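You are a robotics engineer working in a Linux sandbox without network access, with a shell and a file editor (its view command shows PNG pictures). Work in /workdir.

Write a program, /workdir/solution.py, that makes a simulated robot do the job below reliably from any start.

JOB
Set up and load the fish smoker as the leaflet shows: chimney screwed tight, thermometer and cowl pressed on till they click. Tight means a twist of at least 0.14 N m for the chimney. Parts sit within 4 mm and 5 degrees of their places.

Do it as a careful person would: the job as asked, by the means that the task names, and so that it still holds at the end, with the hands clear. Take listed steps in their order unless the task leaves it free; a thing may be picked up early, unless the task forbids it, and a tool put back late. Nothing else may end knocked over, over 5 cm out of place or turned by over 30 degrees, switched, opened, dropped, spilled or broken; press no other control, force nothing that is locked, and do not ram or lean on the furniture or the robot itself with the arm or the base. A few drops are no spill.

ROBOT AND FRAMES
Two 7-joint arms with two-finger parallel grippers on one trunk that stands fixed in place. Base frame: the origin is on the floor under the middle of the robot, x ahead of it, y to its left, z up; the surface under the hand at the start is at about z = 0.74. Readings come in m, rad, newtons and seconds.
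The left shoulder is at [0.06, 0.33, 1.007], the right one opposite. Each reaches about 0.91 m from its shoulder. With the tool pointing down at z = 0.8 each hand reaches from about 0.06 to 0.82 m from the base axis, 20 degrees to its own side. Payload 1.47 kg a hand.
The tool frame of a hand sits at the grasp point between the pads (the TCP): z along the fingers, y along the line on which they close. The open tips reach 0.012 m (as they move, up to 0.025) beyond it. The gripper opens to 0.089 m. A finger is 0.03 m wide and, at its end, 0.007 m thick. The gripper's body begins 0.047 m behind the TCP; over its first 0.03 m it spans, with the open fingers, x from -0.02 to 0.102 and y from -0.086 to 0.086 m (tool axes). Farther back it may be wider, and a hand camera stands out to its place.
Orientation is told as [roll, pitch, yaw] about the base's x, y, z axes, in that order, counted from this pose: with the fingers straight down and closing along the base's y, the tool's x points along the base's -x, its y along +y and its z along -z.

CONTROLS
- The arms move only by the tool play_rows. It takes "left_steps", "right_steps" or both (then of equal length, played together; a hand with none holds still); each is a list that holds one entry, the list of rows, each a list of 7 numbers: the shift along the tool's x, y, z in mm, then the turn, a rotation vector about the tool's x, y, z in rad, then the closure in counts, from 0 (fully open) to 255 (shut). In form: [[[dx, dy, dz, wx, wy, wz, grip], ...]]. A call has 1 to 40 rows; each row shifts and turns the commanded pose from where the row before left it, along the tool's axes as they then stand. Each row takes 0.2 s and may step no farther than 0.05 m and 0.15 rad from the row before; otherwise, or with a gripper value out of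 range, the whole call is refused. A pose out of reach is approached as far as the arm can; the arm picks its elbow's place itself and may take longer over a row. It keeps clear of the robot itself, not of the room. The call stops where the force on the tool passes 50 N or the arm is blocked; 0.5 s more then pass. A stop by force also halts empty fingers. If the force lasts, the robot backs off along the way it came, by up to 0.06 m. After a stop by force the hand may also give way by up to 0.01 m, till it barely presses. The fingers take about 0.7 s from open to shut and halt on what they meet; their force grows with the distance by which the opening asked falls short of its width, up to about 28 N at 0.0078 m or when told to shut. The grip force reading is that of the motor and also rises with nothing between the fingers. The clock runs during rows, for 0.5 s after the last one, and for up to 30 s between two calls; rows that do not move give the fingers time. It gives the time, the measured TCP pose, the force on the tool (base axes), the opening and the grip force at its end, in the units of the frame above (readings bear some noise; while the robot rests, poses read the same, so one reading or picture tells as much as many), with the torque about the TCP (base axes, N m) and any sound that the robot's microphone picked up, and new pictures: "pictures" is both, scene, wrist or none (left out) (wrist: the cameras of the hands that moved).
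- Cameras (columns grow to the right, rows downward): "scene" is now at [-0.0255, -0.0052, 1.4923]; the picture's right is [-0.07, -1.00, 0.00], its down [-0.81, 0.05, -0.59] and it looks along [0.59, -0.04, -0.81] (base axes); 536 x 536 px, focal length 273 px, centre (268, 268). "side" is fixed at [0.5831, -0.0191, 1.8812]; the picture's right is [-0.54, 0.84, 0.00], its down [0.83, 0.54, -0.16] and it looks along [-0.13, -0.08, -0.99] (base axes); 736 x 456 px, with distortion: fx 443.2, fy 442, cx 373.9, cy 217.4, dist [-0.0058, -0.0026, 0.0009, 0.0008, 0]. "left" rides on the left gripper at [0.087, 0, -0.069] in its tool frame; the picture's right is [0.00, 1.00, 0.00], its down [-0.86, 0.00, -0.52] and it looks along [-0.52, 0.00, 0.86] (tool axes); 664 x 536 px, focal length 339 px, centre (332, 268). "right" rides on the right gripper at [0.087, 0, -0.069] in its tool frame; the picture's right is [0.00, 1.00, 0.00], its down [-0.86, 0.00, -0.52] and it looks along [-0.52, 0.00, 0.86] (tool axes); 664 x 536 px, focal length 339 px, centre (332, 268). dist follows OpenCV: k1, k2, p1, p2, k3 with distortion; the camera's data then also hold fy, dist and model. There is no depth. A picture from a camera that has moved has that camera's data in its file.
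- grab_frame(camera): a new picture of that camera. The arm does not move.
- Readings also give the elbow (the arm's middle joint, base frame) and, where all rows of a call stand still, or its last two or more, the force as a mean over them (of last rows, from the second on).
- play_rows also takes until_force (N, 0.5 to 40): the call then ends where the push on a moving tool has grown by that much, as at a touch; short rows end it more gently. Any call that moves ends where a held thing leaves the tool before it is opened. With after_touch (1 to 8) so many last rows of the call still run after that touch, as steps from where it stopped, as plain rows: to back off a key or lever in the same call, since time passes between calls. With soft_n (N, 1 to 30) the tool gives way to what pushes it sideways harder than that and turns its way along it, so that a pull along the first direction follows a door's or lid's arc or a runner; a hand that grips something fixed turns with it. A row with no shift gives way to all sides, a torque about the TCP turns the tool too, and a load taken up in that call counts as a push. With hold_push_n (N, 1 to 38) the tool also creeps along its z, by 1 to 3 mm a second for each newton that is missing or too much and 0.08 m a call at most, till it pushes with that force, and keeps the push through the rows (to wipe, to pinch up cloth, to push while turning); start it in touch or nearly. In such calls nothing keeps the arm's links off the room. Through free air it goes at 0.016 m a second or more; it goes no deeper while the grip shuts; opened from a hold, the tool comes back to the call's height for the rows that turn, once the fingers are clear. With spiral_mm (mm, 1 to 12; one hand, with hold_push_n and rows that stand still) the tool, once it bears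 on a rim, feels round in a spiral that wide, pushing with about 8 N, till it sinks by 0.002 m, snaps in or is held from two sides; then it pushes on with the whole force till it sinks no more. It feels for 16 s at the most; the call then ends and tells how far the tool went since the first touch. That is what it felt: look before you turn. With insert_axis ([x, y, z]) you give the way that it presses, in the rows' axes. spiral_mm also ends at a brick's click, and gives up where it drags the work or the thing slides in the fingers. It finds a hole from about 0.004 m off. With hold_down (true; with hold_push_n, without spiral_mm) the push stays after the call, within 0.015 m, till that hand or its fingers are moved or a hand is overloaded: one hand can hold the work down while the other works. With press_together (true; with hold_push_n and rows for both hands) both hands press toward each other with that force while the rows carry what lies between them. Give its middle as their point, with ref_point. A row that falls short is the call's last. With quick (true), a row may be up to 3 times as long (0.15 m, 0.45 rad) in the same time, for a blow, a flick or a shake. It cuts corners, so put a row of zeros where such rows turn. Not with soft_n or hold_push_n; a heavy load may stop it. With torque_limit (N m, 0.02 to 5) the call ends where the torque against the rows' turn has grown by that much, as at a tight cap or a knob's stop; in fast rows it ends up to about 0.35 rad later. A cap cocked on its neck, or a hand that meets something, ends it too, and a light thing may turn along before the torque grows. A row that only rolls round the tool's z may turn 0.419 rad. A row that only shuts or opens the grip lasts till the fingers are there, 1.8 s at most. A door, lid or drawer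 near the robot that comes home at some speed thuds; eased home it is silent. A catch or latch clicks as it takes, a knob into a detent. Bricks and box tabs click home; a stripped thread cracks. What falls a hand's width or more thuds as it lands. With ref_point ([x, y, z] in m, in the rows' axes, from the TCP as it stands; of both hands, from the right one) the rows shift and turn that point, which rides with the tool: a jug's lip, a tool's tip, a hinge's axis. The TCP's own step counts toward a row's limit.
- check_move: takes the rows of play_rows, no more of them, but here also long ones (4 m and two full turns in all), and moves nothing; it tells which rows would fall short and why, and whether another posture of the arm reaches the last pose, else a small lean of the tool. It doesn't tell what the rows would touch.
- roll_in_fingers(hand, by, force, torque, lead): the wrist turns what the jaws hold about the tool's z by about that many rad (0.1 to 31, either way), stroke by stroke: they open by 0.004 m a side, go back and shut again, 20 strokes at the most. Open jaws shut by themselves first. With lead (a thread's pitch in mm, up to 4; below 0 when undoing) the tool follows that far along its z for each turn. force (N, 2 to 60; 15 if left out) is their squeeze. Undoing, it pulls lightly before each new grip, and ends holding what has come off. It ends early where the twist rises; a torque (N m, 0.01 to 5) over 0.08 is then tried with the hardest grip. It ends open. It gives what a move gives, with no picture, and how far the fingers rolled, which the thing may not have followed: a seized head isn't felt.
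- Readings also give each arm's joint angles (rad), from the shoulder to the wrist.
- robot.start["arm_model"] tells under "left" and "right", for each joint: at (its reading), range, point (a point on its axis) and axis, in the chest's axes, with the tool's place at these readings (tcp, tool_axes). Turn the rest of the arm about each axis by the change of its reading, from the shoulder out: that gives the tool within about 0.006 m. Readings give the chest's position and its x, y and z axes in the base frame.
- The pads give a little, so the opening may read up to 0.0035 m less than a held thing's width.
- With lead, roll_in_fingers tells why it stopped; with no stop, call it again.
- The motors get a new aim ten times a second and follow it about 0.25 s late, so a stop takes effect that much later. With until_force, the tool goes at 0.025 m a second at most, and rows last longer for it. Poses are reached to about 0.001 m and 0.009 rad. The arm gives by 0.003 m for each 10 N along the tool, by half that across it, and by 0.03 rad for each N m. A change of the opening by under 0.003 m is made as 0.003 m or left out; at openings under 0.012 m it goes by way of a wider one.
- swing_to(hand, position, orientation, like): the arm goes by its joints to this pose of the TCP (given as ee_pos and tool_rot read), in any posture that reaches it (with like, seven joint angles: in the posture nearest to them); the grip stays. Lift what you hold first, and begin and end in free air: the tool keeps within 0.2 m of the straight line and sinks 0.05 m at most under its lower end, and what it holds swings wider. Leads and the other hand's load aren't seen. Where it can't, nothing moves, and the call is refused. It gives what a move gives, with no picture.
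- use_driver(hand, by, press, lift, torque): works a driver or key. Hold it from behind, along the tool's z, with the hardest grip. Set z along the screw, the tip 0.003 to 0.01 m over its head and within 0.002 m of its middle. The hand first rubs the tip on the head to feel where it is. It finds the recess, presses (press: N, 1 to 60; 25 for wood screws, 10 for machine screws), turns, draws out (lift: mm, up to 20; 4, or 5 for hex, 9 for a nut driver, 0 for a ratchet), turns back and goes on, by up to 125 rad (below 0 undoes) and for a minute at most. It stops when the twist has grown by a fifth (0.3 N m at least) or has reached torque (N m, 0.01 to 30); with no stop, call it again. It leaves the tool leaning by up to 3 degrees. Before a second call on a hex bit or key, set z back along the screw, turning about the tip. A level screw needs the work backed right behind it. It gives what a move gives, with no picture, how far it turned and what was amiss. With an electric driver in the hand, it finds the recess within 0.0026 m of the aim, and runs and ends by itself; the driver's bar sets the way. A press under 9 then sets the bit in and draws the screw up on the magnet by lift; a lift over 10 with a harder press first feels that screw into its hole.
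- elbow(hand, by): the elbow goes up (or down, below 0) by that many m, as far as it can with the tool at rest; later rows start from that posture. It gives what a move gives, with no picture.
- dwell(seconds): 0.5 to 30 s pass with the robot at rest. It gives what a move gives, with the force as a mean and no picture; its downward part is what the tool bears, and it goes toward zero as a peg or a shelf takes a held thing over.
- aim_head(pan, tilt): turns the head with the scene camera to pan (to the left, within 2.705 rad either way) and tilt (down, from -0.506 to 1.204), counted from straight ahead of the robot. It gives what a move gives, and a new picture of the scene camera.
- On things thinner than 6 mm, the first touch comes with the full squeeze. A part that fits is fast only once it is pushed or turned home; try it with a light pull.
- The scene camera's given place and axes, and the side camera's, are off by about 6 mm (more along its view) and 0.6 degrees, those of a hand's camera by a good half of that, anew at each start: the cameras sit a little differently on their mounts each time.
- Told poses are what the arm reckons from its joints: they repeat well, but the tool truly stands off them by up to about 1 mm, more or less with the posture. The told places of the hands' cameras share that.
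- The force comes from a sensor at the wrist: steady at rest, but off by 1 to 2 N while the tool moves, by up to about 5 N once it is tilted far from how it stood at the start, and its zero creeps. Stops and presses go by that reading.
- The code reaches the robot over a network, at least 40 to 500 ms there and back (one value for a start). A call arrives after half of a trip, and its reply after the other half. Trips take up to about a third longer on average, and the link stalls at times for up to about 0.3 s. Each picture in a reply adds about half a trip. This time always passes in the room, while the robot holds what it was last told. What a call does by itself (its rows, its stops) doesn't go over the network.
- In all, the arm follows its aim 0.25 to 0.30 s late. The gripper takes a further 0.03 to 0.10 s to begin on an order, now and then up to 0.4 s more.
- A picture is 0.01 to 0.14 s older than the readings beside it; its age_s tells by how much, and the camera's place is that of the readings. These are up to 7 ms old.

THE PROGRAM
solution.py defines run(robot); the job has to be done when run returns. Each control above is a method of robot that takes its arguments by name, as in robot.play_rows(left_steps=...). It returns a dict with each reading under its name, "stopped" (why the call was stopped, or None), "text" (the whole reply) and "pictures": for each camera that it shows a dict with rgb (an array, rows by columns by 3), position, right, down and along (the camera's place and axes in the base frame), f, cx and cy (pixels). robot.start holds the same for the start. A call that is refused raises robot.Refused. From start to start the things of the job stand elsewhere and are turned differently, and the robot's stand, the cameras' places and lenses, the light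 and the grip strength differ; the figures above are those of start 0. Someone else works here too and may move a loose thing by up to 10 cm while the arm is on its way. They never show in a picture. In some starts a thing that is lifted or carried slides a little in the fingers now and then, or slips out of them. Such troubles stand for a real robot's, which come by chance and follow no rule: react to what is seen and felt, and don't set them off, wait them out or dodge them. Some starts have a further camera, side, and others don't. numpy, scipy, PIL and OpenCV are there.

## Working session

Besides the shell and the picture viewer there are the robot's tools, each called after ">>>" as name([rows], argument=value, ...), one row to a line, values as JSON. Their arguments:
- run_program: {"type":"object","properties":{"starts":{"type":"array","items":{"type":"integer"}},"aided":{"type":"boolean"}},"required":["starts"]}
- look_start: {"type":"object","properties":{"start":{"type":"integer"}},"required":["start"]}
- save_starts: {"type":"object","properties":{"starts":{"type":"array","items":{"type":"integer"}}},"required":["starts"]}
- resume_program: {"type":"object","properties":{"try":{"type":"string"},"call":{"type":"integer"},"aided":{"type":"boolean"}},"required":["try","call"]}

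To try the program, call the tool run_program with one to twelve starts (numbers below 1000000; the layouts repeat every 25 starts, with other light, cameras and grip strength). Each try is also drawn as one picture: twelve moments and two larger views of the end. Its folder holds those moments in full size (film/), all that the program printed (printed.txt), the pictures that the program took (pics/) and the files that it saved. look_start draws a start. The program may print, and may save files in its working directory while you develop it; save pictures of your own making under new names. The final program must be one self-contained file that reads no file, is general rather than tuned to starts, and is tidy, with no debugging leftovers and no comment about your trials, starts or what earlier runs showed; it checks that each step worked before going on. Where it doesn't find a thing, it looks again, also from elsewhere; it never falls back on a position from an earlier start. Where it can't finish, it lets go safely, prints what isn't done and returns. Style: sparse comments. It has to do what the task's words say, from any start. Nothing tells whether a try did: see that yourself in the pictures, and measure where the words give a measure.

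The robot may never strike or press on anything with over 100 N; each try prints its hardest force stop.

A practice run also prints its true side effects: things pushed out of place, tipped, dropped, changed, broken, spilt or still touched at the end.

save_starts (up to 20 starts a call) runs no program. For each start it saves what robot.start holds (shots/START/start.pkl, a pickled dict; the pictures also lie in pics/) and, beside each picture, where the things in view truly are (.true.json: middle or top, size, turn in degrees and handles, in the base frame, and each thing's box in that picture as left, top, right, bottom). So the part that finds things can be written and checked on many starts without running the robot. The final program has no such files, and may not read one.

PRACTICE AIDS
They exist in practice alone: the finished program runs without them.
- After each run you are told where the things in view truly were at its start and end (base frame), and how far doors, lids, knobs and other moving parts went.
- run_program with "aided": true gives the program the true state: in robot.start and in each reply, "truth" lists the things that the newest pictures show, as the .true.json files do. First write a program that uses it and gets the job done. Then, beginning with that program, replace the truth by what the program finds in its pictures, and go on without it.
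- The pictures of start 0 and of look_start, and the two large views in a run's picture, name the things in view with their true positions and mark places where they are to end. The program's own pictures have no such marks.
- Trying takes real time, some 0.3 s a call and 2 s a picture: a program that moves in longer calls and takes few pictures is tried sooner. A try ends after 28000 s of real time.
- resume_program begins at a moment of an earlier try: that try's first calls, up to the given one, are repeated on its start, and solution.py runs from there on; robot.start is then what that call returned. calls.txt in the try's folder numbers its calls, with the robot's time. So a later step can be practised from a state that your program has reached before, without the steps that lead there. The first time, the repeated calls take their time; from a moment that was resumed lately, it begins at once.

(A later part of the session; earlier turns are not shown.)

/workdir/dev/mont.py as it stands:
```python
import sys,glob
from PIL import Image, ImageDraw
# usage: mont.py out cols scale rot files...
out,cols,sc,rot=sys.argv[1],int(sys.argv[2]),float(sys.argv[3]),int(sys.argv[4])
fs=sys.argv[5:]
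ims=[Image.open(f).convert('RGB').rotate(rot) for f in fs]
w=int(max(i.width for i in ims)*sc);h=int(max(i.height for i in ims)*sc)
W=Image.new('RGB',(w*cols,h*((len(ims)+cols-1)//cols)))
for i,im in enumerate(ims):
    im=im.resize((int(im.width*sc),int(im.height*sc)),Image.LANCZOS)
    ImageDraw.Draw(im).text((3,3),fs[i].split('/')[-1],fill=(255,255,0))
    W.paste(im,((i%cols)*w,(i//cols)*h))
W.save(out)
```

```bash
cd /workdir; for s in 53 66 68 58; do echo == $s; grep -B4 -A16 "held thing left" runs/024_start$s/log.txt | grep -v "locate \(board\|lid\|rod\)" | cut -c1-140; done
```

```text
== 53
127/62 12 fit pan [ 1.  -0.   1.4  0.8 -1.5 -1. ] 0.75
127/62 misfit pan [4.2 2.2] set()
136/67 13 fit plate [ 1.9 -2.3 -2.1 -0.3 -1.   1.4] 0.72
145/72 grip plate right 8.0 28.2 short -0.2 lean 16 [-0.2  0.1  0. ] [ 0.7  1.   0.4  1.1 -0.7  1.   1.3]
Trying again: the right hand was held up: stopped in row 5 (right hand): the held thing left the tool; the commanded pose is now the measure
183/93 locate box (array([ 638.4, -196.8,  740.1]), 88) 0.5
183/93 locate plate (array([498.7, 231.1, 752. ]), -180) 0.67
183/93 locate chamber (array([ 683.5, -495.8,  742.5]), -86) 0.62
203/98 14 fit plate [ 3.3 -1.2 -1.   0.3  0.1  0. ] 0.75
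212/103 grip plate right 8.0 27.9 short -0.2 lean 15 [-0.5 -0.3  0.2] [ 0.7  1.   0.4  1.1 -0.7  1.   1.3]
217/105 15 held plate [ 0.2  0.   1.5 -0.3  0.2  0.1] 0.62
217/105 16 fit box [-0.3  0.2 -1.2  0.5  0.1  0.1] 0.74
219/107 17 held plate [-0.1 -0.2 -1.  -1.   0.1 -0. ] 0.62
219/107 18 fit box [ 0.1  0.1 -1.3  0.6  0.1 -0. ] 0.7
224/109 down plate [0.7 0.6 0.3] [-0.5 -0.1  0. ] stopped in row 17 (right hand): the forc
229/114 19 fit plate [-0.6  0.3 -1.1 -2.   0.1  0.5] 0.73
229/114 misfit plate [0.9 2.3] set()
236/119 20 fit chamber [-0.6 -0.5 -0.3  0.1 -0.1  0.1] 0.58
== 66
124/62 12 fit pan [ 1.2 -0.9  1.2 -0.1  1.8 -0.1] 0.51
124/62 misfit pan [2.7 1.8] set()
132/67 13 fit plate [-0.2 -0.5 -0.4 -2.8  1.5 -0.1] 0.55
141/72 grip plate right 8.1 27.9 short -0.1 lean 1 [-0.3  0.3  0. ] [ 0.9  0.9 -0.1  1.2  0.1  1.  -0.8]
Trying again: the right hand was held up: stopped in row 8 (right hand): the held thing left the tool; the commanded pose is now the measure
179/93 locate box (array([ 638.7, -192.1,  740. ]), -89) 0.48
179/93 locate plate (array([534.3, 145.4, 749.4]), 83) 0.51
179/93 locate chamber (array([ 689.4, -478.3,  744.4]), 96) 0.51
203/99 14 fit plate [-0.7 -0.6 -0.7 -2.6 -2.1 -0.2] 0.53
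212/104 grip plate right 8.1 27.9 short -0.5 lean 1 [0.2 0.1 0. ] [ 0.5  1.   0.5  1.2 -0.4  1.  -0.4]
219/106 15 held plate [ 0.9 -0.2  2.3  0.6 -0.2 -0.2] 0.63
219/106 16 fit box [ 1.  -0.3 -0.9  0.1 -0.4 -0. ] 0.68
221/108 17 held plate [-0.   0.   0.1 -0.  -0.  -0. ] 0.64
221/108 18 fit box [-0.1  0.2 -0.7  1.  -0.4  0. ] 0.55
226/110 down plate [0.2 0.5 0.9] [0.  0.3 0. ] stopped in row 14 (right hand): the forc
231/115 19 fit plate [ 0.6  0.5 -1.5  0.2 -0.1  0. ] 0.7
231/115 misfit plate [0.8 0.4] set()
241/120 20 fit chamber [ 0.2  2.3 -2.1  0.2 -0.5 -0.3] 0.48
== 68
480/238 misfit salmon [1.1 0.5] set()
487/243 61 fit chamber [-0.3  1.8 -1.8  0.4 -0.2 -0. ] 0.49
494/247 62 fit lid [ 2.   1.6  0.7  0.1 -0.   0.1] 0.62
505/252 grip lid right 18.0 28.1 short 0.3 lean 1 [-0.5  0.  -0.2] [-0.5  0.5  0.2  2.  -0.1  0.7 -0.2]
Trying again: the right hand was held up: stopped in row 4 (right hand): the held thing left the tool; the commanded pose is now the measure
544/272 locate chamber (array([ 688.1, -184. ,  782.5]), 87) 0.39
566/278 63 fit chamber [ 0.  -0.3 -1.9  0.3 -0.3 -0.1] 0.49
573/282 64 fit lid [ 2.   1.5  0.8 -0.2 -0.1  0.1] 0.6
584/287 grip lid right 18.0 28.0 short 0.1 lean 1 [-0.3  1.1 -0.3] [-0.6  0.5  0.3  2.  -0.2  0.7 -0.1]
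588/289 65 held lid [-0.   0.4 -0.1  0.2  0.1 -0.1] 0.44
591/291 66 held lid [ 0.   0.  -0.1 -0.1 -0.   0. ] 0.44
596/293 down lid [ 0.1 -0.1  2.9] [-0.2  0.4 -1.6] stopped in row 13 (right hand): the forc
602/298 67 fit lid [-0.3  0.4 -0.4  1.2 -0.1  0. ] 0.58
602/298 misfit lid [2.7 1.7] set()
692/321 68 study chimney (array([ 463.8, -163.1,  756. ]), [0.68, 0.73, 0.04]) 0.47
== 58
269/136 25 fit chamber [-0.2  0.4 -0.3  0.2 -0.1  0. ] 0.52
269/136 misfit chamber [0.6 0.2] set()
285/142 26 fit sprat [ 0.4  5.3 -2.4 -1.1  0.8  0. ] 0.62
294/147 grip sprat left 6.0 27.5 short 0.5 lean 24 [ 0.2 -0.7  0.5] [-0.1  0.6  0.3  1.7 -0.5  0.5  0.6]
Trying again: the left hand was held up: stopped in row 6 (left hand): the held thing left the tool; the commanded pose is now the measured 
329/167 locate chamber (array([629.9, -86.5, 783.9]), -83) 0.39
351/174 27 fit sprat [-7.4 -8.   3.4  0.2 -2.7 -2.2] 0.14
Trying again: the sprat rod is not where it was.
379/190 locate chamber (array([630.8, -86.7, 783.9]), -83) 0.39
399/196 28 fit sprat [-5.8 -7.7  2.1  0.5  1.6 -4.1] 0.16
Trying again: the sprat rod is not where it was.
427/212 locate chamber (array([630. , -86.9, 784.2]), -83) 0.38
```

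```bash
cd /workdir; R=runs/024_start; python dev/mont.py /tmp/m.png 3 0.9 0 ${R}51/f027* ${R}51/f028* ${R}51/f029* ${R}58/f027* ${R}52/f077* ${R}68/f067*; awk '/^--- 11[6-9] |^--- 12[0-5] /,/head pan/' ${R}51/texts.txt | grep -E "^---|right_ee_pos|right_tool_rot|right_force|right_open" | paste - - - - - | cut -c1-230; grep -n "^stopped\|heard" ${R}51/texts.txt | tail -5 | cut -c1-150
```

```text
--- 116 play_rows {'pictures': 'none'}	right_ee_pos: [0.6786, 0.0822, 0.8724]	right_tool_rot: [-0.014, 0.27, 3.065]	right_force: [0.0, 0.2, 0.0]	right_opening: 0.0061
--- 117 play_rows {'pictures': 'none'}	right_ee_pos: [0.6769, 0.0815, 0.9947]	right_tool_rot: [-0.017, 0.27, 3.065]	right_force: [0.1, 0.2, -0.9]	right_opening: 0.0061
--- 118 play_rows {'pictures': 'none'}	right_ee_pos: [0.6476, -0.2136, 1.0478]	right_tool_rot: [0.003, 0.267, -1.4]	right_force: [-0.9, 1.8, 1.0]	right_opening: 0.0061
--- 120 play_rows {'pictures': 'none'}	right_ee_pos: [0.6478, -0.2133, 1.0478]	right_tool_rot: [0.005, 0.263, -1.4]	right_force: [-0.4, 1.2, 0.2]	right_opening: 0.0061
--- 121 play_rows {'pictures': 'none', 'until_force': 6}	right_ee_pos: [0.6475, -0.2124, 1.0466]	right_tool_rot: [0.007, 0.265, -1.398]	right_force: [0.5, 1.8, 0.8]	right_opening: 0.0061
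--- 122 play_rows {'pictures': 'none'}	right_ee_pos: [0.6472, -0.2131, 1.0462]	right_tool_rot: [0.003, 0.258, -1.4]	right_force: [0.1, 0.7, 0.3]	right_opening: 0.0147
--- 123 play_rows {'pictures': 'none'}	right_ee_pos: [0.6489, -0.2242, 1.0866]	right_tool_rot: [0.003, 0.258, -1.4]	right_force: [-0.1, 0.6, 0.0]	right_opening: 0.0147
--- 124 play_rows {'pictures': 'none'}	right_ee_pos: [0.3005, -0.44, 1.0784]	right_tool_rot: [0.0, 0.002, -3.138]	right_force: [0.2, 0.8, -0.1]	right_opening: 0.0147
--- 125 play_rows {'pictures': 'none'}	right_ee_pos: [0.3005, -0.44, 1.0784]	right_tool_rot: [0.0, 0.002, -3.138]	right_force: [0.0, 0.9, -0.1]	right_opening: 0.0147
906:stopped in row 15 (right hand): the force on the tool changed by as much as was asked; the commanded pose now lies on the row's line, as far along
1287:stopped in row 16 (right hand): the force on the tool changed by as much as was asked; the commanded pose now lies on the row's line, as far alon
1644:stopped in row 9 (right hand): the force on the tool changed by as much as was asked; the commanded pose now lies on the row's line, as far along
1715:stopped in row 16 (right hand): the force on the tool changed by as much as was asked; the commanded pose now lies on the row's line, as far alon
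2071:stopped in row 3 (right hand): the force on the tool changed by as much as was asked; the commanded pose now lies on the row's line, as far along
```

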